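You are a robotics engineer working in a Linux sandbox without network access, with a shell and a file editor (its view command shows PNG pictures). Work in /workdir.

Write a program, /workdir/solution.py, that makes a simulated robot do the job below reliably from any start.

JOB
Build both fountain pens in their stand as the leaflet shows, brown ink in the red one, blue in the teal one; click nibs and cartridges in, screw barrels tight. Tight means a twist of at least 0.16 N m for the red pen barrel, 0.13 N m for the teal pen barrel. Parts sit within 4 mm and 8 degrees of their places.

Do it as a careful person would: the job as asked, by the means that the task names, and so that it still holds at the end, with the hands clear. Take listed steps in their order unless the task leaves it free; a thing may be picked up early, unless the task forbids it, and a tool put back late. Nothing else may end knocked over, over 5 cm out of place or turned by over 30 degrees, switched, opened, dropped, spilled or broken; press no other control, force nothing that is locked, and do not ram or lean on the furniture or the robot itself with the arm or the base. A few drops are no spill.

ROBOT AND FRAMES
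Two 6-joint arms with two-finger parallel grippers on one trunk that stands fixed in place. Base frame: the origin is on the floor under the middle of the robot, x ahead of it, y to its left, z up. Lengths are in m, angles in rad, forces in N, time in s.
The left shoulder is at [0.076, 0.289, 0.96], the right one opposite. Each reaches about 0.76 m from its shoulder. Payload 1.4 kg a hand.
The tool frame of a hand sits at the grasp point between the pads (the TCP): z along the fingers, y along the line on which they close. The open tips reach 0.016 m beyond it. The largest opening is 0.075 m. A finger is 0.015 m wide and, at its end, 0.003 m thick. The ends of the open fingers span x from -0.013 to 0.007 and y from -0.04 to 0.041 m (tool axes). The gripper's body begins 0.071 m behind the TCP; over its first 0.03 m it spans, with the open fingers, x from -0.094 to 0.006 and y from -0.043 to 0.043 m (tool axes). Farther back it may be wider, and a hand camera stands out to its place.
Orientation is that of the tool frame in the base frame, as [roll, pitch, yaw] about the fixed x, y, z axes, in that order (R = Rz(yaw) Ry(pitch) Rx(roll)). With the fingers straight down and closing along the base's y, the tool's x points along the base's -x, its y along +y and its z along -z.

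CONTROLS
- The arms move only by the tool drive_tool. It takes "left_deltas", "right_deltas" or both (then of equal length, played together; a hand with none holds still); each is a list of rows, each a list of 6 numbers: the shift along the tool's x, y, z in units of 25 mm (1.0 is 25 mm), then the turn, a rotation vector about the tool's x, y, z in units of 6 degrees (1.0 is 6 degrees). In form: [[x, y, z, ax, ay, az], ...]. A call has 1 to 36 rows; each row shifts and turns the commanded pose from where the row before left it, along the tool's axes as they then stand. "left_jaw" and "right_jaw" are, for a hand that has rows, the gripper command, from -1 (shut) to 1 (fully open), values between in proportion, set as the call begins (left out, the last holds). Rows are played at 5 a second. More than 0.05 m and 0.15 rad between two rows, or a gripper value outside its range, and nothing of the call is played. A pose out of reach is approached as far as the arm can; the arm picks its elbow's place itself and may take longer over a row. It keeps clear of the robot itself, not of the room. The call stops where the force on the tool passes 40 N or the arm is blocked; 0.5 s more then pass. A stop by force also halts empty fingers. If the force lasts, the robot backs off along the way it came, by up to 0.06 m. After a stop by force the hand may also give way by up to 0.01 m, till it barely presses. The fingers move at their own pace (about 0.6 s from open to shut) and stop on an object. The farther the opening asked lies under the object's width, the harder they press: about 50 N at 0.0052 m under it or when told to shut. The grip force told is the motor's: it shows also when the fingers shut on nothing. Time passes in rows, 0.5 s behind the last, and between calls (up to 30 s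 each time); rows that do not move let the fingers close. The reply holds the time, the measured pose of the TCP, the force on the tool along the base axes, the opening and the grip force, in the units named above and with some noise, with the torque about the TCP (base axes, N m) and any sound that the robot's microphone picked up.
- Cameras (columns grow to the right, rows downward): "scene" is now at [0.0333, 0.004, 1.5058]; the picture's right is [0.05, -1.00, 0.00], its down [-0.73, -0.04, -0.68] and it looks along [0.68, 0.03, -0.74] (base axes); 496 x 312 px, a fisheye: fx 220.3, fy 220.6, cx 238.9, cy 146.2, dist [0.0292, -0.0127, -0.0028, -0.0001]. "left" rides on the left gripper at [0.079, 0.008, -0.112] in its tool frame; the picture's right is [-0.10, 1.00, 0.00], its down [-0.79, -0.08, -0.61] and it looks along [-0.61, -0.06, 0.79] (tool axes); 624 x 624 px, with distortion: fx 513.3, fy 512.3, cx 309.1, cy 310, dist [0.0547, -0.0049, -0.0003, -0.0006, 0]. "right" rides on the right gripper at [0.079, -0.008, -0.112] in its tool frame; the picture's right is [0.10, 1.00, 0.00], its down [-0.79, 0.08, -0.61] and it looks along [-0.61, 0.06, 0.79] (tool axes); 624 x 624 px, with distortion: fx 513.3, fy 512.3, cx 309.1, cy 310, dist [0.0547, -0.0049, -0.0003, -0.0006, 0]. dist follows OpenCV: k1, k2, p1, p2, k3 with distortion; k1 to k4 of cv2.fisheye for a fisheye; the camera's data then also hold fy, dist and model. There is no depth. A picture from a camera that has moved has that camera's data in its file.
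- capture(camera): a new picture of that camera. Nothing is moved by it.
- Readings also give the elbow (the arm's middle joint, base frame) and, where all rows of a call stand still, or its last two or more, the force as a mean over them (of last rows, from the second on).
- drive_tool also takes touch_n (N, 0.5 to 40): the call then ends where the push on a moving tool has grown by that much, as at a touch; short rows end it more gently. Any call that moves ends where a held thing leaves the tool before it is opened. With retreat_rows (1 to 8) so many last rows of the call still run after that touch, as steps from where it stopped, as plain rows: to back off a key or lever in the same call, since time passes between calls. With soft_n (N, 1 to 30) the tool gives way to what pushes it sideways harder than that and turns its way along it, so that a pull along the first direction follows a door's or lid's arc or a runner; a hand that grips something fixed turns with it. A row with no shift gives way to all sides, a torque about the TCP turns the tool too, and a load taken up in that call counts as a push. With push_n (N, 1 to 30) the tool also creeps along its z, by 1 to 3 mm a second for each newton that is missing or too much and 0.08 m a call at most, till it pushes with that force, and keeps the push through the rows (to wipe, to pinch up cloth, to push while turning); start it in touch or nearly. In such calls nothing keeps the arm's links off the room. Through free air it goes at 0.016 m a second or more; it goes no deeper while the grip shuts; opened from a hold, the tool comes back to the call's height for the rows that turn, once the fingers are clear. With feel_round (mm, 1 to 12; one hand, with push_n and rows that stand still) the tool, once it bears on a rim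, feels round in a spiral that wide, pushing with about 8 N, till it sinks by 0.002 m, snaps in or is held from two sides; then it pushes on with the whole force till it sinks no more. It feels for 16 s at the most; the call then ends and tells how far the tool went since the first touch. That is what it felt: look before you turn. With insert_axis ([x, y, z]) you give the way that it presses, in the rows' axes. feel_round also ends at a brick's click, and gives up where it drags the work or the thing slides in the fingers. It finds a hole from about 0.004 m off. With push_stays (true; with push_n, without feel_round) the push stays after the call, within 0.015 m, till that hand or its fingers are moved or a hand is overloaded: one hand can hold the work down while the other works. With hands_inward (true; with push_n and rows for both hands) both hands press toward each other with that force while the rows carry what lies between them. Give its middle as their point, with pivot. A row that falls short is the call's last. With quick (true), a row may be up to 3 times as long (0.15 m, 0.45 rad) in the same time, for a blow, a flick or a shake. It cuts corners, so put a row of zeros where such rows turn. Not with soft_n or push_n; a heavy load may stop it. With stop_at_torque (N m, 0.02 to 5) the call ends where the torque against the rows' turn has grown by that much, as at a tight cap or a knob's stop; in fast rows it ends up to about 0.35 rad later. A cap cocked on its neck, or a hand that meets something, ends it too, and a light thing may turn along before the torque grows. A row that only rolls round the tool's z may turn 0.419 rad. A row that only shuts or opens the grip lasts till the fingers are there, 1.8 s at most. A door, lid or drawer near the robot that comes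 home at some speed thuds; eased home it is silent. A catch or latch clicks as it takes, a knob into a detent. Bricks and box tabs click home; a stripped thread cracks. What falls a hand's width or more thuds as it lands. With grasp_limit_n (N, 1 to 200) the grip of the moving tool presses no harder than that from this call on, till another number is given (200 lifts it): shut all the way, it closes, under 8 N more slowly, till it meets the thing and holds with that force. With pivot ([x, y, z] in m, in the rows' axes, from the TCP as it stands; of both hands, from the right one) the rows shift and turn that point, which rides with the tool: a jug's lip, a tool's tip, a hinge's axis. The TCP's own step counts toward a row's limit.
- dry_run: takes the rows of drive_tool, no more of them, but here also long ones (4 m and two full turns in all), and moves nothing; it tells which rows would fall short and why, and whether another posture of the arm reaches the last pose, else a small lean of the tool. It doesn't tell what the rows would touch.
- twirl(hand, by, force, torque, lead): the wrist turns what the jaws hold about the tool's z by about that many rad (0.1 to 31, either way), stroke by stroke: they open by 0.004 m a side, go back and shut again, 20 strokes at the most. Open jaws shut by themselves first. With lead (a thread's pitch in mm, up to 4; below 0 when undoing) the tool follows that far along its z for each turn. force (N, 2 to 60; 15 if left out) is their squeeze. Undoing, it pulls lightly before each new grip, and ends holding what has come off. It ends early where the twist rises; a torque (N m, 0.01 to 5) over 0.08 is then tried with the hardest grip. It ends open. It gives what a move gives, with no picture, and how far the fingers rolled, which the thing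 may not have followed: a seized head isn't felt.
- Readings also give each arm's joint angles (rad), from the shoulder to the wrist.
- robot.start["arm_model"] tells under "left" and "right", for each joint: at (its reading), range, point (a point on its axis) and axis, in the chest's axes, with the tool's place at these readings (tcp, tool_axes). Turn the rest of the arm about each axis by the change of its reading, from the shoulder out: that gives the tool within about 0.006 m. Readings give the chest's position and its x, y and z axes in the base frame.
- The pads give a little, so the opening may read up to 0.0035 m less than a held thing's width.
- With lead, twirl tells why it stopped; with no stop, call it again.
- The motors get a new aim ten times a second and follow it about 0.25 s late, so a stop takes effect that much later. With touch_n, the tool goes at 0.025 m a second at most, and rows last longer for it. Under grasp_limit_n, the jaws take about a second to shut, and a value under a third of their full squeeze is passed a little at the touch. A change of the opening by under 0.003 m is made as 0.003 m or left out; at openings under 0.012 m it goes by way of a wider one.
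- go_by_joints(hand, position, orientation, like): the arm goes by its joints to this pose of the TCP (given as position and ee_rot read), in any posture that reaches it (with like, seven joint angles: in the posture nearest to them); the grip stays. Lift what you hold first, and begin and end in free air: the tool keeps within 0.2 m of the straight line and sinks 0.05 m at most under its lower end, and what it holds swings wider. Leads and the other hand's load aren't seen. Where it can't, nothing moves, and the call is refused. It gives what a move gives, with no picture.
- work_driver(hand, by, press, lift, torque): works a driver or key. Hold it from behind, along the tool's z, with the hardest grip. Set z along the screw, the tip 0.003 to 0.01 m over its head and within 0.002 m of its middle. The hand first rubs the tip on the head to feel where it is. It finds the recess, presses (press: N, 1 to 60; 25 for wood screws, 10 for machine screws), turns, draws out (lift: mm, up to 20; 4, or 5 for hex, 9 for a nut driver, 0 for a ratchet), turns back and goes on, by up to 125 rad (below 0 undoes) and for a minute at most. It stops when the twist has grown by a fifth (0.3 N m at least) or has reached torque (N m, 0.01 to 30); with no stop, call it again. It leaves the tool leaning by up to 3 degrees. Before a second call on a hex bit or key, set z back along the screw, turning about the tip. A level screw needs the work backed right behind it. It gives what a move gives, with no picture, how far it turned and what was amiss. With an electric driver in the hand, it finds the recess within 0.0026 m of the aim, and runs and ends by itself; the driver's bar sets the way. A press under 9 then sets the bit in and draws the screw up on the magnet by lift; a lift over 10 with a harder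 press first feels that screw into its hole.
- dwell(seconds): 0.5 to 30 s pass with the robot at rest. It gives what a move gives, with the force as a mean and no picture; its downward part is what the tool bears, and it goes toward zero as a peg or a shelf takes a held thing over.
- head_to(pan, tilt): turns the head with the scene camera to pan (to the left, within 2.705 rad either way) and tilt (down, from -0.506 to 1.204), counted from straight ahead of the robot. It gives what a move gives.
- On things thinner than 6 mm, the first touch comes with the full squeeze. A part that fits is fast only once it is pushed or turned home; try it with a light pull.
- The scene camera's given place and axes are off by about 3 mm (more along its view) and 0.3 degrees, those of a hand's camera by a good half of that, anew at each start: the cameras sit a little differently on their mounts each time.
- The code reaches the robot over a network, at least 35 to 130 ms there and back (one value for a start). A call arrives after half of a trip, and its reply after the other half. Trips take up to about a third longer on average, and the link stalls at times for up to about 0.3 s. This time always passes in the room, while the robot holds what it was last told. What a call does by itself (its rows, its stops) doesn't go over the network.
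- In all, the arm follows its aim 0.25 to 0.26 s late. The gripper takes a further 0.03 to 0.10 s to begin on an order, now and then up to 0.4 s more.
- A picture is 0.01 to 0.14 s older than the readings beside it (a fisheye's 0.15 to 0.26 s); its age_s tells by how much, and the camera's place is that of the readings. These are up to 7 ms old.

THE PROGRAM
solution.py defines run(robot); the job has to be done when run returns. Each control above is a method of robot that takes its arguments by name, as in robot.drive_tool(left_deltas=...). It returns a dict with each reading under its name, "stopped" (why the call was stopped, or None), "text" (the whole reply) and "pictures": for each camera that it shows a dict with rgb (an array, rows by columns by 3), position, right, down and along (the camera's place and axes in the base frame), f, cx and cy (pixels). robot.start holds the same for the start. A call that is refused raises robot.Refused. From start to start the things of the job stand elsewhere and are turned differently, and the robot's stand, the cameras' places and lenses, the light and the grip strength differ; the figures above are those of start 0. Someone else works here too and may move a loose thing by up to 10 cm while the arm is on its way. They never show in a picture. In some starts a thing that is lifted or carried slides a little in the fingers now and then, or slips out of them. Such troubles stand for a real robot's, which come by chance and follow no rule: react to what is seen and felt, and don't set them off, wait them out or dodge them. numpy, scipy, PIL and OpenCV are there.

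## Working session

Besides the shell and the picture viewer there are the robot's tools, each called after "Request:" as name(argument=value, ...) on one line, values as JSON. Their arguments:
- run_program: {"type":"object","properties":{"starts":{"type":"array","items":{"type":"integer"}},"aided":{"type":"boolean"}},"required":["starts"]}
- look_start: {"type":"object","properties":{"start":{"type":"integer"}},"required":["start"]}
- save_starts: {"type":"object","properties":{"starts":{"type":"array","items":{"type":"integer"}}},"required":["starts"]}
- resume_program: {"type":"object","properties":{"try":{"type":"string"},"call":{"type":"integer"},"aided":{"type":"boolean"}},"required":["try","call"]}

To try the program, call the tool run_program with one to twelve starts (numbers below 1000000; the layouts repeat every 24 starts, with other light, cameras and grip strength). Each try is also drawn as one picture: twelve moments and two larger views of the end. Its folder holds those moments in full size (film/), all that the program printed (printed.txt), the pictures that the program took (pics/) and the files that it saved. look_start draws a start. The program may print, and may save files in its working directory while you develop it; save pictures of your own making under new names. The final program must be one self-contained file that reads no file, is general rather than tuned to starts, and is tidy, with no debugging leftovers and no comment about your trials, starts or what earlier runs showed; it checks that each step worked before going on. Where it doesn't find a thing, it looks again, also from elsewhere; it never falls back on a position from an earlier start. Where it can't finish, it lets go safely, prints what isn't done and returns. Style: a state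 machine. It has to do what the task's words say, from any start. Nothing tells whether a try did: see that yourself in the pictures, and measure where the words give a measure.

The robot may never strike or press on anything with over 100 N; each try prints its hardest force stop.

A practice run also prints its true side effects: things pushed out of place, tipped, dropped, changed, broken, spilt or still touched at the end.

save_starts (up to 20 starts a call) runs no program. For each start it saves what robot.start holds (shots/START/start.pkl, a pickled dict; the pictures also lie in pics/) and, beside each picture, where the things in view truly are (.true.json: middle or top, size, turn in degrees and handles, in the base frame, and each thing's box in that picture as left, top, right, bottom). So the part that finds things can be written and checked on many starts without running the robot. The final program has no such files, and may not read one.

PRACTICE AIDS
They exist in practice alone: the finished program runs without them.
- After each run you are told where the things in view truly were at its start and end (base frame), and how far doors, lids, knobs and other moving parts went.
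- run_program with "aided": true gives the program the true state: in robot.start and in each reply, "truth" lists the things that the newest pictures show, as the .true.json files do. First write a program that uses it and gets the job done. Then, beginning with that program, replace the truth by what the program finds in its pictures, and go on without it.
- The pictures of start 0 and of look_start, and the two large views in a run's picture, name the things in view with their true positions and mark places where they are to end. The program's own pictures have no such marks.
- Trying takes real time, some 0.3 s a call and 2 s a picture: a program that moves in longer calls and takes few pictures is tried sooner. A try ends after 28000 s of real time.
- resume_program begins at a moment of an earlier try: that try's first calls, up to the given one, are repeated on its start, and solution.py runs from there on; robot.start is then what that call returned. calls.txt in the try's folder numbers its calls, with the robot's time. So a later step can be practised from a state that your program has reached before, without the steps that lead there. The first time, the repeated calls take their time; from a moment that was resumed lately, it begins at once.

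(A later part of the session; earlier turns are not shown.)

```bash
cd /workdir/dev; wc -l src/*.py; cat src/j_job.py
```

```text
   188 src/a_geom.py
   185 src/b1_shapes.py
    71 src/b2_parts.py
   135 src/c_vision.py
   427 src/d_world.py
   232 src/e_rig.py
   181 src/f1_plan.py
    46 src/f2_kinds.py
   124 src/g_find.py
   208 src/h_grips.py
   114 src/i_bench.py
   456 src/j_job.py
  2367 total
# ---------------------------------------------------------------------------------------------
# The job
# ---------------------------------------------------------------------------------------------

HEAD_VIEWS = ((0.0, 1.0), (0.25, 1.15), (-0.25, 0.85), (0.5, 0.9), (-0.5, 1.1))
MOST_TROUBLES = 9
PRESS_FORCES = (5, 9, 13, 16, 19, 22, 25, 28, 31)
MOST_LEAD = 0.105
TIGHT = {RED: 0.16, TEAL: 0.13}
TURN_SQUEEZE = 22


class Job:
    """The state machine. Each state does one step, checks it, and returns the next state."""

    def __init__(self, robot):
        self.rig = Rig(robot)
        self.world = self.rig.world
        self.bench = Bench(self.world)
        self.part = self.view = None
        self.last_seen = {}
        self.troubles = 0

    def run(self):
        state = self.survey
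        while state:
            try:
                state = state()
            except Trouble as trouble:
                print(f"{self.part.name if self.part else 'table'}: {trouble}")
                self.troubles += 1
                if self.part:
                    self.part.troubles += 1
                state = self.recover if self.troubles < 4 * MOST_TROUBLES and state != self.finish else None
        self.report()

    # States

    def survey(self):
        """Takes the arms out of the way and finds the big things."""
        for hand in sorted(HANDS, key=lambda hand: self.world.tool(hand).p[0]):
            self.rig.park(hand)
        for pan, tilt in HEAD_VIEWS:
            if self.bench.survey(self.rig.head_picture(pan, tilt)):
                break
        else:
            raise Trouble("the stand, the holders and the leaflet are not all to be seen")
        for part in self.bench.parts:
            if part.parent is None and (part.local is not None or part.kind is NIB):
                self.lose(part)
                self.bench.find_lying(self.bench.overview, part)
        return self.choose

    def choose(self):
        """Takes the parts in the leaflet's order; within a step, the farther pen comes first."""
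        kinds = (CAP, NIB, INK, BARREL)
        parts = sorted(self.bench.parts, key=lambda part: (kinds.index(part.kind), -self.socket(part)[0]))
        due = [part for part in parts if not part.done and part.troubles < MOST_TROUBLES
               and all(other.done for other in parts[:parts.index(part)] if other.cap is part.cap)]
        held = [part for part in parts if part.held]
        self.part = (held + due + [None])[0]
        if self.part is None:
            return self.finish
        if self.part.held:
            return self.insert if self.part in due else self.lay
        if self.part.local is None:
            return self.find
        return self.check if self.part.parent is self.part.base else self.pick

    def find(self):
        """Looks for a part whose place is not known: with the head, then with the hands, all over the table."""
        part, world, bench = self.part, self.world, self.bench
        for pan, tilt in HEAD_VIEWS[1:3]:
            if bench.find_lying(self.rig.head_picture(pan, tilt), part) and part.troubles % 3 != 2:
                return self.pick
            world.forget(part)
        places = [part.place(world).along(part.shape.length / 2)]
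        places += [world.pose(part.holder) @ part.kind.slot.along(0.03)] if part.holder else []
        spots = bench.table_spots(0.0, 0.14)
        places += list(spots[np.argsort(norm(spots - self.last_seen.get(part, places[0])))])
        for place in places:
            hand = min(HANDS, key=lambda hand: norm(place - arm_base(hand)))
            if self.watch(hand, place[None], lambda sight: -sight[2], distances=(0.27, 0.33)):
                if bench.find_standing(self.view, part) or bench.find_lying(self.view, part):
                    return self.choose
        part.troubles += 3
        raise Trouble("it is nowhere to be seen")

    def pick(self):
        part = self.part
        grip = self.choose_grip(part)
        self.approach(part, grip)
        if part.parent is None:
            better = self.choose_grip(part, like=grip)
            if better is not grip:
                self.approach(part, better)
            grip = better
        self.close_in(part, grip)
        self.grab(part, grip)
        self.lift(part)
        return self.insert

    def insert(self):
        """Lines the held part up over its base, with the other hand's camera as a second eye, and lowers it in."""
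        part, world, rig = self.part, self.world, self.rig
        hand, kind, helper = part.parent, part.kind, OTHER[part.parent]
        score, spin = placing_spin(world, hand, part, part.local)
        if not np.isfinite(score):
            return self.lay

        def tool(rise):
            return carrying(part.local, part.place(world, rise), spin)

        self.go(hand, tool(kind.entry + SEAT_ROOM), tool(kind.lowered))
        self.allow_slip(part)
        seen = self.look(hand)
        mouth = part.place(world, kind.entry).p
        own_sight = unit((mouth - world.tool(hand) @ world.arms[hand].mount.p) * LEVEL)
        if not self.watch(helper, mouth + np.outer([0, 0.015, 0.03], UP), lambda sight: side_view(sight, own_sight)):
            raise Trouble("the other hand finds no place to watch from")
        if not (seen.get(part.base) or self.seen.get(part.base)):
            raise Trouble(f"the {part.base.name} is not where it was")
        for attempt in range(6):
            for height in (8 * MM, 3.5 * MM) if attempt == 0 else (4 * MM,):
                rig.slide(hand, tool(kind.entry + height), free=attempt == 0)
                self.allow_slip(part, 0.3)
                if not any([self.look(eye).get(part) for eye in (hand, helper)]):
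                    raise Trouble("it is not to be seen in the fingers")
                rig.settle(hand, tool(kind.entry + height), height / 5, part.local.p, (UP, 4), tries=4)
            rig.slide(hand, tool(kind.lowered), free=False)
            self.allow_contact(part)
            self.look(helper)
            offset = part.offset(world)
            print("lowered", offset / MM)
            if offset[2] < kind.entry - 3 * MM and norm(offset[:2]) < 3.5 * MM:
                break
        else:
            rig.slide(hand, tool(kind.entry + SEAT_ROOM), free=False)
            raise Trouble("it does not find its way in")
        if kind is INK:
            return self.press
        self.release(part)
        return self.check

    def check(self):
        """Looks at a part in its base, and tells what it still needs."""
        part, world = self.part, self.world
        middle = part.place(world).along(part.shape.length - 0.015)
        seen = any([self.look(hand).get(part) for hand in HANDS if self.sees(hand, middle)])
        for hand in sorted(HANDS, key=lambda hand: norm(middle - arm_base(hand))):
            if not seen and self.watch(hand, middle + np.outer([-0.015, 0.015], UP), side_view):
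                seen = self.seen.get(part)
        if not seen:
            self.lose(part)
            raise Trouble("it is not in its place")
        rise = part.offset(world)[2]
        print("check", part.name, part.offset(world) / MM)
        if part.kind is BARREL and not (part.tight and rise < 3 * MM):
            return self.screw
        if rise > 3 * MM or (part.kind in (NIB, INK) and not part.clicked):
            return self.press
        part.done = True
        self.bench.put_in_base(part, 0.0, 0.1 * MM)
        print(f"The {part.name} is in.")
        return self.choose

    def press(self):
        """Presses a part straight down, harder step by step, till it clicks."""
        part, world, rig = self.part, self.world, self.rig
        if not part.held:
            grips = pressing_grips(world, part)
            if not grips:
                raise Trouble("there is no grip to press it with")
            grip = grips[part.troubles % min(3, len(grips))]
            self.approach(part, grip)
            self.close_in(part, grip)
            self.grab(part, grip)
        hand, point = part.parent, part.local.along(part.kind.entry)
        tool = world.tool(hand)
        goal = tool.turned(rot_between(world.pose(part).axis, UP), tool @ point)
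        goal = goal.shifted(np.r_[self.socket(part)[:2], part.place(world, part.kind.entry + part.kind.loose).p[2]] - goal @ point)
        outward = unit((goal.p - arm_base(hand)) * LEVEL)
        rig.sounds, pressed = "", 0
        for force in PRESS_FORCES[:2] if part.kind is CAP else PRESS_FORCES:
            aims = [rig.bearing_aim(hand, goal, point, force * (share * outward - UP)) for share in (0, 0.1, 0.2, 0.3)]
            aims = [aim for aim in aims if norm(forward(hand, aim).p - goal.p) < MOST_LEAD + 0.012]
            if not aims or "snap" in rig.sounds:
                break
            rig.send(hand, aims[:1], rest=2)
            pressed = force
            print("press", force, rig.force(hand), rig.sounds)
        part.clicked = "snap" in rig.sounds
        rig.send(hand, [rig.bearing_aim(hand, goal, point, share * pressed * -UP) for share in (0.4, 0)], rest=2)
        if part.kind is NIB and not part.clicked:
            part.clicked = self.holds_fast(part)
        self.release(part, 0.0 if part.clicked else None)
        if part.kind is not CAP and not part.clicked:
            raise Trouble(f"it did not click under {pressed} N")
        part.troubles += part.kind is CAP
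        return self.check

    def screw(self):
        """One hand holds the cap while the other turns the barrel, stroke by stroke, till the twist is there."""
        barrel, world, rig = self.part, self.world, self.rig
        plans = screwing_plans(world, barrel.cap)
        if not plans:
            raise Trouble("there is no room for both hands")
        hold, turn, angle = plans[min(3 * barrel.troubles, len(plans) - 1)]
        print("plan", hold.hand, hold.tilt / DEG, hold.spin / DEG, hold.height, turn.tilt / DEG, turn.spin / DEG, angle / DEG)
        turn = turn.raised(-NIB.seat - BARREL.seat)
        self.approach(barrel.cap, hold)
        self.close_in(barrel.cap, hold)
        rig.jaw(hold.hand, 0)
        if abs(rig.gap(hold.hand) - 14.6 * MM) > 2.5 * MM:
            raise Trouble("the holding hand missed the cap")
        world.doubt(barrel.cap, 2 * DEG * LEVEL, 0)
        self.approach(barrel, turn, alone=False)
        self.close_in(barrel, turn, TURN_GAP)
        self.strokes(barrel, turn, angle)
        for hand in (turn.hand, hold.hand):
            rig.relax(hand)
            rig.jaw(hand, TURN_GAP + 4 * MM)
            self.back_off(hand)
        self.bench.put_in_base(barrel.cap, 0.0, 0.1 * MM)
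        self.bench.put_in_base(barrel, 0.0, 2 * MM)
        return self.check

    def lay(self):
        """Lays the held part on a free spot, turned so that it can be taken up in a better grip."""
        part, world, rig = self.part, self.world, self.rig
        hand, held = part.parent, part.local
        waist = held.along(part.kind.waist)
        grip = Grip(hand, np.arctan2(-held.axis[0], -held.axis[2]), 0.0, part.kind.waist, waist[2])
        for room in (0.06, 0.045, 0.03):
            poses = laying_poses(world, part, grip, self.bench.table_spots(room)[:24])
            if poses:
                break
        else:
            raise Trouble("there is no place to lay it")

        def tool(height):
            return carrying(part.local, poses[0].shifted(height * UP), np.pi if grip.tilt < 0 else 0)

        self.go(hand, tool(0.035), tool(0))
        self.allow_slip(part)
        self.look(hand)
        for height in (10, 5, 0, -4):
            if not rig.pressed(hand):
                rig.slide(hand, tool(height * MM), free=height > 5)
        rig.relax(hand)
        pose = world.pose(part)
        rig.jaw(hand, 2 * part.shape.radius + 14 * MM)
        middle = pose.along(part.kind.waist) * LEVEL + (TABLE + part.shape.radius) * UP
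        world.put(part, None, lying_pose(middle, part.kind.waist, bearing(pose.axis)), [DEG, DEG, 8 * DEG],
                  5 * MM * LEVEL + 0.3 * MM * UP, part.shape.centre[2])
        self.back_off(hand)
        self.spot_again(hand, part)
        part.troubles += 0.5
        return self.choose

    def recover(self):
        """Frees the fingers of what they are not carrying, backs off and looks at the table anew."""
        for hand in sorted(HANDS, key=lambda hand: -self.world.tool(hand).p[2]):
            part = next((part for part in self.bench.parts if part.parent == hand), None)
            self.rig.relax(hand)
            if part and self.rig.gap(hand) < 2.5 * MM:
                self.lose(part)
            elif part and part.offset(self.world)[2] < part.kind.entry - 3 * MM and norm(part.offset(self.world)[:2]) < 4 * MM:
                self.release(part)
            elif part:
                self.rig.slide(hand, self.world.tool(hand).shifted(0.03 * UP), free=False)
            elif self.world.tool(hand).p[2] < TABLE + 0.2:
                self.rig.jaw(hand, max(self.rig.gap(hand), TURN_GAP))
                self.back_off(hand)
        return self.survey

    def finish(self):
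        for hand in HANDS:
            self.rig.park(hand)

    def report(self):
        missing = [part.name for part in self.bench.parts if not part.done]
        print("Not done: " + ", ".join(missing) if missing else "Both pens are built.")

    # Looking

    def socket(self, part):
        return part.cap.place(self.world).p

    def look(self, hand):
        """Takes a picture with a hand's camera; gives, for each thing that should show, whether it does."""
        for part in self.bench.parts:
            if part.held and self.rig.gap(part.parent) < 2.5 * MM:
                self.lose(part)
                raise Trouble("it slipped out of the fingers")
        self.view = self.rig.picture(hand)
        self.seen = self.world.observe(self.view)
        for part in self.bench.parts:
            if part.held and self.seen.get(part) is False:
                self.allow_slip(part, 3)
                self.seen[part] = self.world.refit(self.view, part)
        return self.seen

    def sees(self, hand, point):
        seen_from = (self.world.tool(hand) @ self.world.arms[hand].mount).inv() @ point
        return seen_from[2] < 0.36 and angle_between(seen_from, UP) < 28 * DEG

    def watch(self, hand, targets, merit, **options):
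        """Takes a hand's camera to where it sees the target points, and looks; False if it can't get there."""
        for tool in viewpoints(self.world, hand, targets, merit, **options)[:6]:
            if self.rig.travel(hand, tool, gap=FULL_GAP):
                self.look(hand)
                return True
        return False

    def spot_again(self, hand, part):
        """Looks at a part that lies on the table; it may have rolled or been moved."""
        self.lose(part)
        self.look(hand)
        if not self.bench.find_lying(self.view, part):
            raise Trouble("it is not where it was")

    def lose(self, part):
        if part.local is not None:
            self.last_seen[part] = self.world.pose(part).p
        self.world.forget(part)

    def allow_slip(self, part, amount=1.0):
        self.world.doubt(part, amount * np.array([0.1, 4, 0.1]) * DEG, amount * np.array([2, 0.05, 2]) * MM)

    def allow_contact(self, part):
        self.allow_slip(part, 0.5)
        self.world.shake(part.parent, 2.0)

    # Moving

    def go(self, hand, tool, then, alone=True, **options):
        """Travels to a tool pose; the other arm is parked first if it is in the way there or at the pose after."""
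        if alone and not arms_apart(self.world, hand, [tool, then]):
            self.rig.park(OTHER[hand])
        if not self.rig.travel(hand, tool, **options):
            if alone:
                self.rig.park(OTHER[hand])
            if not self.rig.travel(hand, tool, **options):
                raise Trouble(f"the {hand} arm finds no free way")

    def choose_grip(self, part, like=None):
        """A grip with which the part can be put in, or else laid down anew; `like` is kept while it will do."""
        world, pose = self.world, self.world.pose(part)
        grips = fetching_grips(world, part)
        if not grips and is_lying(pose):
            grips = ranked((score - abs(np.cos(grip.tilt)), grip) for score, grip in best_grips(world, part, STEEP_TILTS, 0.04))
        if not grips:
            raise Trouble("there is no grip on it")
        same = [grip for grip in grips if like and (grip.hand, grip.tilt) == (like.hand, like.tilt)]
        if same and rate_grips(world, part, [like], [pose], 0.04)[0] > 0:
            return like
        return grips[int(part.troubles) // 2 % min(3, len(grips))]

    def approach(self, part, grip, alone=True):
        """Travels to a hand's breadth from the grip, and makes sure that the part is there."""
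        world, hand = self.world, grip.hand
        pose = world.pose(part)
        self.go(hand, grip.tool(pose, 0.06), grip.tool(pose), alone, gap=opening_for(part) + 8 * MM)
        if part.parent is None:
            return self.spot_again(hand, part)
        block = part.holder if part.parent is part.holder else self.bench.stand
        world.doubt(block, 0.3 * DEG * UP, MM * LEVEL)
        seen = self.look(hand)
        if not (seen.get(part) or seen.get(block)):
            raise Trouble(f"the {block.name} is not where it was")

    def close_in(self, part, grip, gap=None):
        """Brings the open fingers round the part, correcting by sight on the way."""
        world, rig, hand = self.world, self.rig, grip.hand
        lying, seen = part.parent is None, False
        for back, tolerance, slack in ((0.025, 1.8 * MM, 3), (0.005 if lying else 0, 1.2 * MM, 1)):
            rig.slide(hand, grip.tool(world.pose(part), back), gap=gap or opening_for(part))
            seen |= any(map(self.look(hand).get, world.family(part)))
            if not seen:
                if part.troubles >= 2 and not part.done:
                    self.lose(part)
                raise Trouble(f"the {part.name} is not to be seen before the fingers")
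            goal = grip.tool(world.pose(part), back)
            if rig.settle(hand, goal, tolerance, slack=(goal.axis, slack), tries=3) > 5 * MM:
                raise Trouble("the fingers do not get to their place")
        if lying and not rig.pressed(hand):
            rig.slide(hand, grip.tool(world.pose(part), -0.003), free=False)

    def grab(self, part, grip):
        world, hand = self.world, grip.hand
        self.rig.jaw(hand, 0)
        if abs(self.rig.gap(hand) + 1.4 * MM - 2 * part.shape.radius) > 2.5 * MM:
            raise Trouble(f"the fingers closed to {self.rig.gap(hand) / MM:.1f} mm")
        world.hand_over(part, hand, grip.height)
        world.doubt(part, 3 * DEG, np.array([1, 3, 1.5]) * MM)
        for height in (grip.height - 0.01, grip.height + 0.01):
            world.constrain(part, height, EY, 0, 0.2 * MM)

    def lift(self, part):
        hand = part.parent
        self.rig.slide(hand, self.world.tool(hand).shifted(0.04 * UP), free=False)
        self.allow_slip(part)
        if self.look(hand).get(part) is False:
            raise Trouble("it is not to be seen in the fingers")

    def release(self, part, rise=None):
        """Lets go of a part that stands in its base."""
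        hand = part.parent
        self.rig.relax(hand)
        self.rig.jaw(hand, 2 * part.shape.radius + 16 * MM)
        self.bench.put_in_base(part, part.kind.loose if rise is None else rise, 4 * MM)
        if part.kind is not CAP:
            self.world.doubt(part.cap, DEG * LEVEL, 0)
        self.back_off(hand)

    def back_off(self, hand):
        tool = self.world.tool(hand)
        for way in (-tool.axis, unit(UP - tool.axis), UP):
            if joint_margin(self.world.arms[hand].read_joints(tool.shifted(0.05 * way))) > 0:
                return self.rig.slide(hand, tool.shifted(0.05 * way), free=False)

    def holds_fast(self, nib):
        """A light pull: a nib section that has clicked in lifts its cap along."""
        world, hand = self.world, nib.parent
        start = world.tool(hand)
        self.rig.slide(hand, start.shifted(0.01 * UP), free=False)
        world.doubt(nib.cap, DEG * LEVEL, 6 * MM * UP)
        self.allow_contact(nib)
        self.watch(OTHER[hand], nib.cap.place(world).p + np.outer([0.04, 0.07], UP), side_view)
        lifted, gap = nib.cap.offset(world)[2], nib.offset(world)[2]
        print("pull", lifted / MM, gap / MM)
        self.rig.slide(hand, start, free=False)
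        self.bench.put_in_base(nib.cap, 0.0, 0.1 * MM)
        return lifted > 4 * MM and gap < 2 * MM

    def strokes(self, barrel, turn, angle):
        world, rig, hand = self.world, self.rig, turn.hand
        spins = np.linspace(turn.spin, turn.spin - angle, int(angle / (6 * DEG)) + 1)
        for stroke in range(int(4 * np.pi / angle) + 2):
            pen = world.pose(barrel)
            path = rig.readings_for(hand, [turn.spun(spin).tool(pen) for spin in spins])
            rig.jaw(hand, 0, TURN_SQUEEZE)
            rig.follow(hand, path[1:], free=False, rest=2)
            print("stroke", stroke, rig.twist_on(hand, pen))
            rig.follow(hand, path[-2::-1], gap=TURN_GAP, wait=3)


def side_view(sight, other_sight=None):
    """Rates a line of sight: best is one from the side and, if another is given, across that."""
    across = 1 if other_sight is None else norm(np.cross(sight, other_sight))
    return 1.5 * across * (1 - 0.5 * sight[2] ** 2) - 2 * max(0, 0.3 + sight[2])


def run(robot):
    Job(robot).run()
```

```bash
cd /workdir/dev; cat src/h_grips.py src/i_bench.py
```

```text
# ---------------------------------------------------------------------------------------------
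# Grips
# ---------------------------------------------------------------------------------------------

FINGERTIP = mirrored([(7, 0, 16), (7, 2.8, 16), (-5, 0, 16), (-5, 2.8, 16)], 1)


def is_lying(pose):
    return abs(pose.axis[2]) < 0.5


def trued(pose):
    """The same round part with its x down if it lies, or ahead if it stands."""
    across = unit(np.cross(pose.axis, -UP if is_lying(pose) else EX))
    return Pose(np.array([np.cross(across, pose.axis), across, pose.axis]).T, pose.p)


class Grip:
    """The fingers on a part: `tilt` is the angle between them and its axis, `spin` their way round it,
    and the axis passes between the pads at this height of the part, `pad` beyond the TCP."""

    def __init__(self, hand, tilt, spin, height, pad=0.0):
        self.hand, self.tilt, self.spin, self.height, self.pad = hand, tilt, spin, height, pad

    def tool(self, part_pose, back=0.0):
        on_part = Pose(tool_axes(self.spin, self.tilt), self.height * UP) @ Pose(p=-(self.pad + back) * UP)
        return trued(part_pose) @ on_part

    def spun(self, spin):
        return Grip(self.hand, self.tilt, spin, self.height, self.pad)

    def raised(self, height):
        return Grip(self.hand, self.tilt, self.spin, self.height + height, self.pad)

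    def part_in_tool(self):
        return self.tool(Pose()).inv()


def lying_grip(hand, tilt, lean, height, radius):
    """A grip whose shut fingertips end just over the table, or None if they would hardly pass the axis."""
    grip = Grip(hand, tilt, lean + (np.pi if tilt < 0 else 0), height)
    tool = grip.tool(lying_pose(np.zeros(3), 0, 0))
    tips = FINGERTIP + [0, radius, 0]
    lowest = (tool @ np.vstack([tips, tips * [1, -1, 1]]))[:, 2].min()
    grip.pad = max(2 * MM, (lowest + radius - 0.7 * MM) / tool.axis[2])
    return grip if grip.pad < 15 * MM - 0.3 * radius else None



def standing_grip(hand, tilt, spin, reach, pad=10 * MM):
    """A grip whose fingertips come down to this height of the part."""
    lowest = (FINGERTIP[:, 0] * np.sin(tilt) + (FINGERTIP[:, 2] - pad) * np.cos(tilt)).max()
    return Grip(hand, tilt, spin, reach + lowest, pad)


def carrying(held, target, spin):
    """The tool pose that brings a round part, held at this pose in the fingers, to the target."""
    R = tool_axes(0, np.arctan2(-held.axis[0], -held.axis[2]))
    R = trued(target).R @ rot_z(spin) @ rot_between(R @ held.axis, UP) @ R
    return Pose(R, target.p - R @ held.p)


def opening_for(part):
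    return 2 * part.shape.radius + (12 if is_lying(part.local) and part.parent is None else 16) * MM


def sink(hand, tool):
    """How far the aim leads the tool for each newton that it presses down with."""
    return (jacobian(hand, inverse(hand, tool), tool.p)[2] ** 2 / STIFFNESS).sum()


SPINS = np.arange(0, 360, 10) * DEG
STANDING_TILTS = np.array([20, 30, 10, 40, 0, 50, 60, -20, -35, -50]) * DEG
LYING_TILTS = np.array([55, 60, 65, 70, -55, -60, -65, -70, -75]) * DEG
STEEP_TILTS = np.array([65, 78, 90, 102, 115, 128, -65, -78, -90, -102, -115, -128]) * DEG
LEANS = np.array([0, 8, -8, 16, -16, 24, -24]) * DEG
SEAT_ROOM = 0.02


def placing_spin(world, hand, part, held):
    """The score and the spin of the best way to bring a part, held at this pose in the fingers, to its seat."""
    places = [part.place(world, rise) for rise in (part.kind.lowered, part.kind.entry + SEAT_ROOM)]
    options = [[carrying(held, place, spin) for place in places] for spin in SPINS]
    options = [tools + [tools[0] @ Pose(p=-0.035 * UP)] for tools in options]
    room = Room(world, hand, [part, part.cap.base] + world.family(part.cap), without_other_arm=True)
    scores = rate_poses(room, options, 2 * part.shape.radius + 10 * MM, [(part.shape, held)])
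    if part.kind is INK:
        scores -= [150 * sink(hand, tools[0]) - 0.4 if np.isfinite(score) else 0 for score, tools in zip(scores, options)]
    return scores.max(), SPINS[scores.argmax()]


def rate_grips(world, part, grips, poses, lift=0.0):
    """Scores grips of one hand, each on the part at its own pose."""
    lying = is_lying(poses[0])
    touching = [part] if lying else [part, part.parent] + (world.family(part.cap) if part.parent is part.base else [])
    room = Room(world, grips[0].hand, touching, without_other_arm=True, on_table=lying)
    options = [[grip.tool(pose), grip.tool(pose, 0.025), grip.tool(pose, 0.06), grip.tool(pose).shifted(lift * UP)]
               for grip, pose in zip(grips, poses)]
    scores = rate_poses(room, options, opening_for(part), [])
    return scores - [0.8 * abs(np.sin(grip.spin)) if lying else 0.4 * abs(grip.tilt - 20 * DEG) for grip in grips]


def grips_for(part, hand, pose, tilt):
    if not is_lying(pose):
        return [standing_grip(hand, tilt, spin, part.kind.reach) for spin in SPINS]
    grips = [lying_grip(hand, tilt, lean, part.kind.waist, part.shape.radius) for lean in LEANS]
    return [grip for grip in grips if grip]


def best_grips(world, part, tilts, lift=0.0):
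    """For each hand and tilt that will do, the score and the best grip on the part where it is."""
    pose, found = world.pose(part), []
    for hand, tilt in itertools.product(HANDS, tilts):
        grips = grips_for(part, hand, pose, tilt)
        if grips:
            scores = rate_grips(world, part, grips, [pose] * len(grips), lift)
            found.append((scores.max(), grips[scores.argmax()]))
    return [(score, grip) for score, grip in found if np.isfinite(score)]


def ranked(pairs):
    return [item for score, item in sorted(pairs, key=lambda pair: -pair[0]) if np.isfinite(score)]


def fetching_grips(world, part):
    """Grips on a part with which it can also be put in its place, the best first."""
    tilts = LYING_TILTS if is_lying(world.pose(part)) else STANDING_TILTS
    return ranked((score + placing_spin(world, grip.hand, part, grip.part_in_tool())[0], grip)
                  for score, grip in best_grips(world, part, tilts, lift=0.04))


def pressing_grips(world, part):
    """Grips on a part that stands in its base, those that can press hardest first."""
    return ranked((score - 300 * sink(grip.hand, grip.tool(world.pose(part))), grip)
                  for score, grip in best_grips(world, part, STANDING_TILTS))


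def laying_poses(world, part, grip, spots):
    """Where to lay a part down that is held in this grip, so that a grip for putting it in is then to be had."""
    poses = [lying_pose(spot + part.shape.radius * UP, part.kind.waist, direction)
             for spot in spots for direction in np.arange(0, 360, 20) * DEG]
    if not poses:
        return []
    level = grip.spun(np.pi if grip.tilt < 0 else 0)
    scores = rate_grips(world, part, [level] * len(poses), poses)
    poses, scores = [pose for pose, score in zip(poses, scores) if np.isfinite(score)], scores[np.isfinite(scores)]
    then = np.full(len(poses), -np.inf)
    for hand, tilt in itertools.product(HANDS, LYING_TILTS if poses else []):
        for after in grips_for(part, hand, poses[0], tilt)[:1]:
            placing = placing_spin(world, hand, part, after.part_in_tool())[0]
            if np.isfinite(placing):
                then = np.maximum(then, placing + rate_grips(world, part, [after] * len(poses), poses))
    middle = np.array([norm(pose.p[:2] - [0.36, 0]) for pose in poses])
    return ranked(zip(scores + np.maximum(2 * then, -2) - middle, poses))


# Screwing takes both hands, since the pen turns freely in its socket. These are the tilts and the heights
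# over the cap's foot of the hand that holds and of the hand that turns.
HOLDS = list(itertools.product(np.array([-65, -55, -45, -36, -28, 64, 70, 76]) * DEG, (58 * MM, 46 * MM)))
TURNS = list(itertools.product(np.array([-40, 0, 24, 36, 50, 65, 80, 92]) * DEG, (120 * MM, 134 * MM)))
HOLD_PAD = 11 * MM
TURN_PAD = 9 * MM
TURN_GAP = 28 * MM


def hand_points(gap, fine):
    points = [piece.skin(3 * MM) if fine else piece.wire(7 * MM) for piece in FINGERS[1]]
    finger = np.vstack(points) + gap / 2 * EY
    body = [piece.skin(5 * MM) if fine else piece.wire(12 * MM) for piece in PALM + CAMERA_BODY]
    return np.vstack([finger, finger * [1, -1, 1]] + body)


@functools.cache
def room_between_hands():
    """The room between the hands for each hold, each turning grip and each spin of one against the other."""
    trees = [cKDTree(hand_points(gap, True)) for gap in (15 * MM, TURN_GAP)]
    wires = [hand_points(gap, False) for gap in (TURN_GAP, 15 * MM)]
    table = np.zeros((len(HOLDS), len(TURNS), len(SPINS)))
    for (i, hold), (j, turn), k in itertools.product(enumerate(HOLDS), enumerate(TURNS), range(len(SPINS) // 2 + 1)):
        between = (Grip(None, hold[0], 0, hold[1], HOLD_PAD).part_in_tool()
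                   @ Grip(None, turn[0], SPINS[k], turn[1], TURN_PAD).tool(Pose()))
        table[i, j, k] = table[i, j, -k] = min(
            (np.minimum(tree.query(pose @ wire, distance_upper_bound=0.02)[0], 0.02) - 0.03 * norm(wire)).min()
            for tree, wire, pose in zip(trees, wires, (between, between.inv())))
    return table


def screwing_plans(world, cap):
    """Triples of the holding grip, the turning grip at the start of a stroke, and its angle; the best first."""
    pen = Pose(p=world.pose(cap).p)
    plans = []
    for hand in HANDS:
        holds = [Grip(hand, tilt, spin, height, HOLD_PAD) for tilt, height in HOLDS for spin in SPINS]
        turns = [Grip(OTHER[hand], tilt, spin, height, TURN_PAD) for tilt, height in TURNS for spin in SPINS]
        hold_scores, turn_scores = (
            rate_poses(Room(world, grips[0].hand, world.family(cap), without_other_arm=True),
                       [[grip.tool(pen), grip.tool(pen, 0.04)] for grip in grips], TURN_GAP, [], need=MM)
            for grips in (holds, turns))
        for i in np.flatnonzero(hold_scores > 0):
            between = np.roll(room_between_hands()[i // len(SPINS)], i % len(SPINS), 1)
            worst = np.minimum(turn_scores.reshape(between.shape), (between - 2 * MM) / (10 * MM))
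            worst = np.minimum(worst, min(hold_scores[i], 0.8))
            for steps in range(1, 11):
                worst = np.minimum(worst, np.roll(worst, 1, 1))
                if steps >= 2 and worst.max() > 0:
                    score = worst.max() + 0.1 * hold_scores[i] - 1.6 / steps
                    plans.append((score, (holds[i], turns[worst.argmax()], steps * SPINS[1])))
    return ranked(plans)
# ---------------------------------------------------------------------------------------------
# The things on the table
# ---------------------------------------------------------------------------------------------

LEVEL = np.array([1, 1, 0])


class Bench:
    """The stand, the holders and the parts, and how they are found."""

    def __init__(self, world):
        self.world = world
        self.stand = Thing("stand", STAND)
        self.holders = [Thing("holder", HOLDER), Thing("holder", HOLDER)]
        self.parts = []
        for pen in (RED, TEAL):
            base = self.stand
            for kind in (CAP, NIB, INK, BARREL):
                self.parts.append(Part(kind, INK_FOR[pen] if kind is INK else pen, base))
                base = base if kind is INK else self.parts[-1]
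        self.overview = None

    def of_kind(self, kind):
        return [part for part in self.parts if part.kind is kind]

    def survey(self, view):
        """Finds the big things in a picture of the head's camera; False if one is missing."""
        world, eye = self.world, self.world.eye(view)
        solids, found = [], []
        for shape, pattern, least in ((LEAFLET, LEAFLET_PATTERN, 0.6), (STAND, STAND_PATTERN, 0.85),
                                      (HOLDER, HOLDER_PATTERN, 0.5), (HOLDER, HOLDER_PATTERN, 0.5)):
            score, pose = pattern.spot(view, eye, solids)
            if score < least:
                return False
            solids.append((shape, pose))
            found.append(pose)
        first = self.stand.local is None
        poses = found[1:2] + (self.stock(view, found[2:]) if first else self.match_holders(found[2:]))
        world.scenery = solids[:1]
        for thing, pose in zip([self.stand] + self.holders, poses):
            world.put(thing, None, pose, 2 * DEG * UP, 7 * MM * LEVEL)
        if first:
            for holder in self.holders:
                world.put(Thing("peg", PEG), holder, BARREL.slot, 0, 0)
            for part in self.parts:
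                if part.holder:
                    self.put_in_slot(part)
        world.observe(view, [self.stand] + self.holders)
        self.overview = view
        return True

    def stock(self, view, poses):
        """Tells which way round the holders stand and which parts each one has; gives their poses."""
        def fits(part, pose):
            return likeness(view, self.world.eye(view), part.shape, [pose @ part.kind.slot],
                            HOLDER.height - part.kind.slot.p[2] + 3 * MM)[0]

        def best_order(parts, poses):
            return max((sum(map(fits, order, poses)), i, order) for i, order in enumerate((parts, parts[::-1])))

        ways = itertools.product(*[(pose, pose @ Pose(rot_z(np.pi))) for pose in poses])
        poses = max(ways, key=lambda way: sum(best_order(self.of_kind(kind), way)[0] for kind in (CAP, BARREL)))
        for kind in (CAP, INK, BARREL):
            for part, holder in zip(best_order(self.of_kind(kind), poses)[2], self.holders):
                part.holder = holder
        return list(poses)

    def match_holders(self, poses):
        """The poses in the order of the holders, each the way round that it was before."""
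        poses = min((poses, poses[::-1]), key=lambda order: sum(norm(pose.p - holder.local.p)
                                                                for pose, holder in zip(order, self.holders)))
        return [pose if pose.R[:, 0] @ holder.local.R[:, 0] > 0 else pose @ Pose(rot_z(np.pi))
                for pose, holder in zip(poses, self.holders)]

    def put_in_slot(self, part):
        self.world.put(part, part.holder, part.kind.slot, 1 * DEG * LEVEL, 0.4 * MM, 10 * MM)

    def put_in_base(self, part, rise, doubt):
        self.world.put(part, part.base, part.seat.shifted(rise * UP), 1.5 * DEG * LEVEL,
                       0.3 * MM * LEVEL + doubt * UP, min(part.kind.entry, 30 * MM) / 2)

    def find_lying(self, view, part):
        """Looks in a picture for a part that lies about."""
        score, pose = spot_lying(self.world, view, part)
        if score < 0.2:
            return False
        if view.fisheye:
            self.world.put(part, None, pose, [DEG, DEG, 8 * DEG], 5 * MM * LEVEL + 0.3 * MM * UP, part.shape.centre[2])
            return True
        return self.world.adopt(view, part, pose, [DEG, DEG, 10 * DEG], 10 * MM * LEVEL + 0.3 * MM * UP)

    def find_standing(self, view, part):
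        """Looks in a hand's picture for a part in its base or in its holder."""
        for in_base in (True, False) if part.holder else (True,):
            if in_base:
                self.put_in_base(part, part.kind.loose, 4 * MM)
            else:
                self.put_in_slot(part)
            if self.world.refit(view, part):
                return True
            self.world.forget(part)
        return False

    def table_spots(self, room, step=0.04):
        """Points of the table's top that are this far from all things."""
        world, view = self.world, self.overview
        spots = np.mgrid[0.2:0.8:step, -0.48:0.49:step, :1].reshape(3, -1).T + TABLE * UP
        solids = [(thing.shape, world.pose(thing)) for thing in world.things if not thing.parent in HANDS] + world.scenery
        free = np.min([shape.distance(pose.inv() @ (spots + 2 * MM * UP)) for shape, pose in solids], 0)
        around = view.pixels(world.eye(view).inv() @ (spots[:, None] + circle(np.zeros(3), 0.045, 0.03)[0]))
        pale = bilinear(view.colour_map(PALE, 1), around).min(1) > 0.4
        between = Convex(np.vstack([pose @ shape.corners for shape, pose in solids if isinstance(shape, Convex)]))
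        outside = between.distance(spots + MM * UP)
        return spots[(free > room) & ((outside < 0) | (pale | (room <= 0)) & (outside < 0.13))]
```

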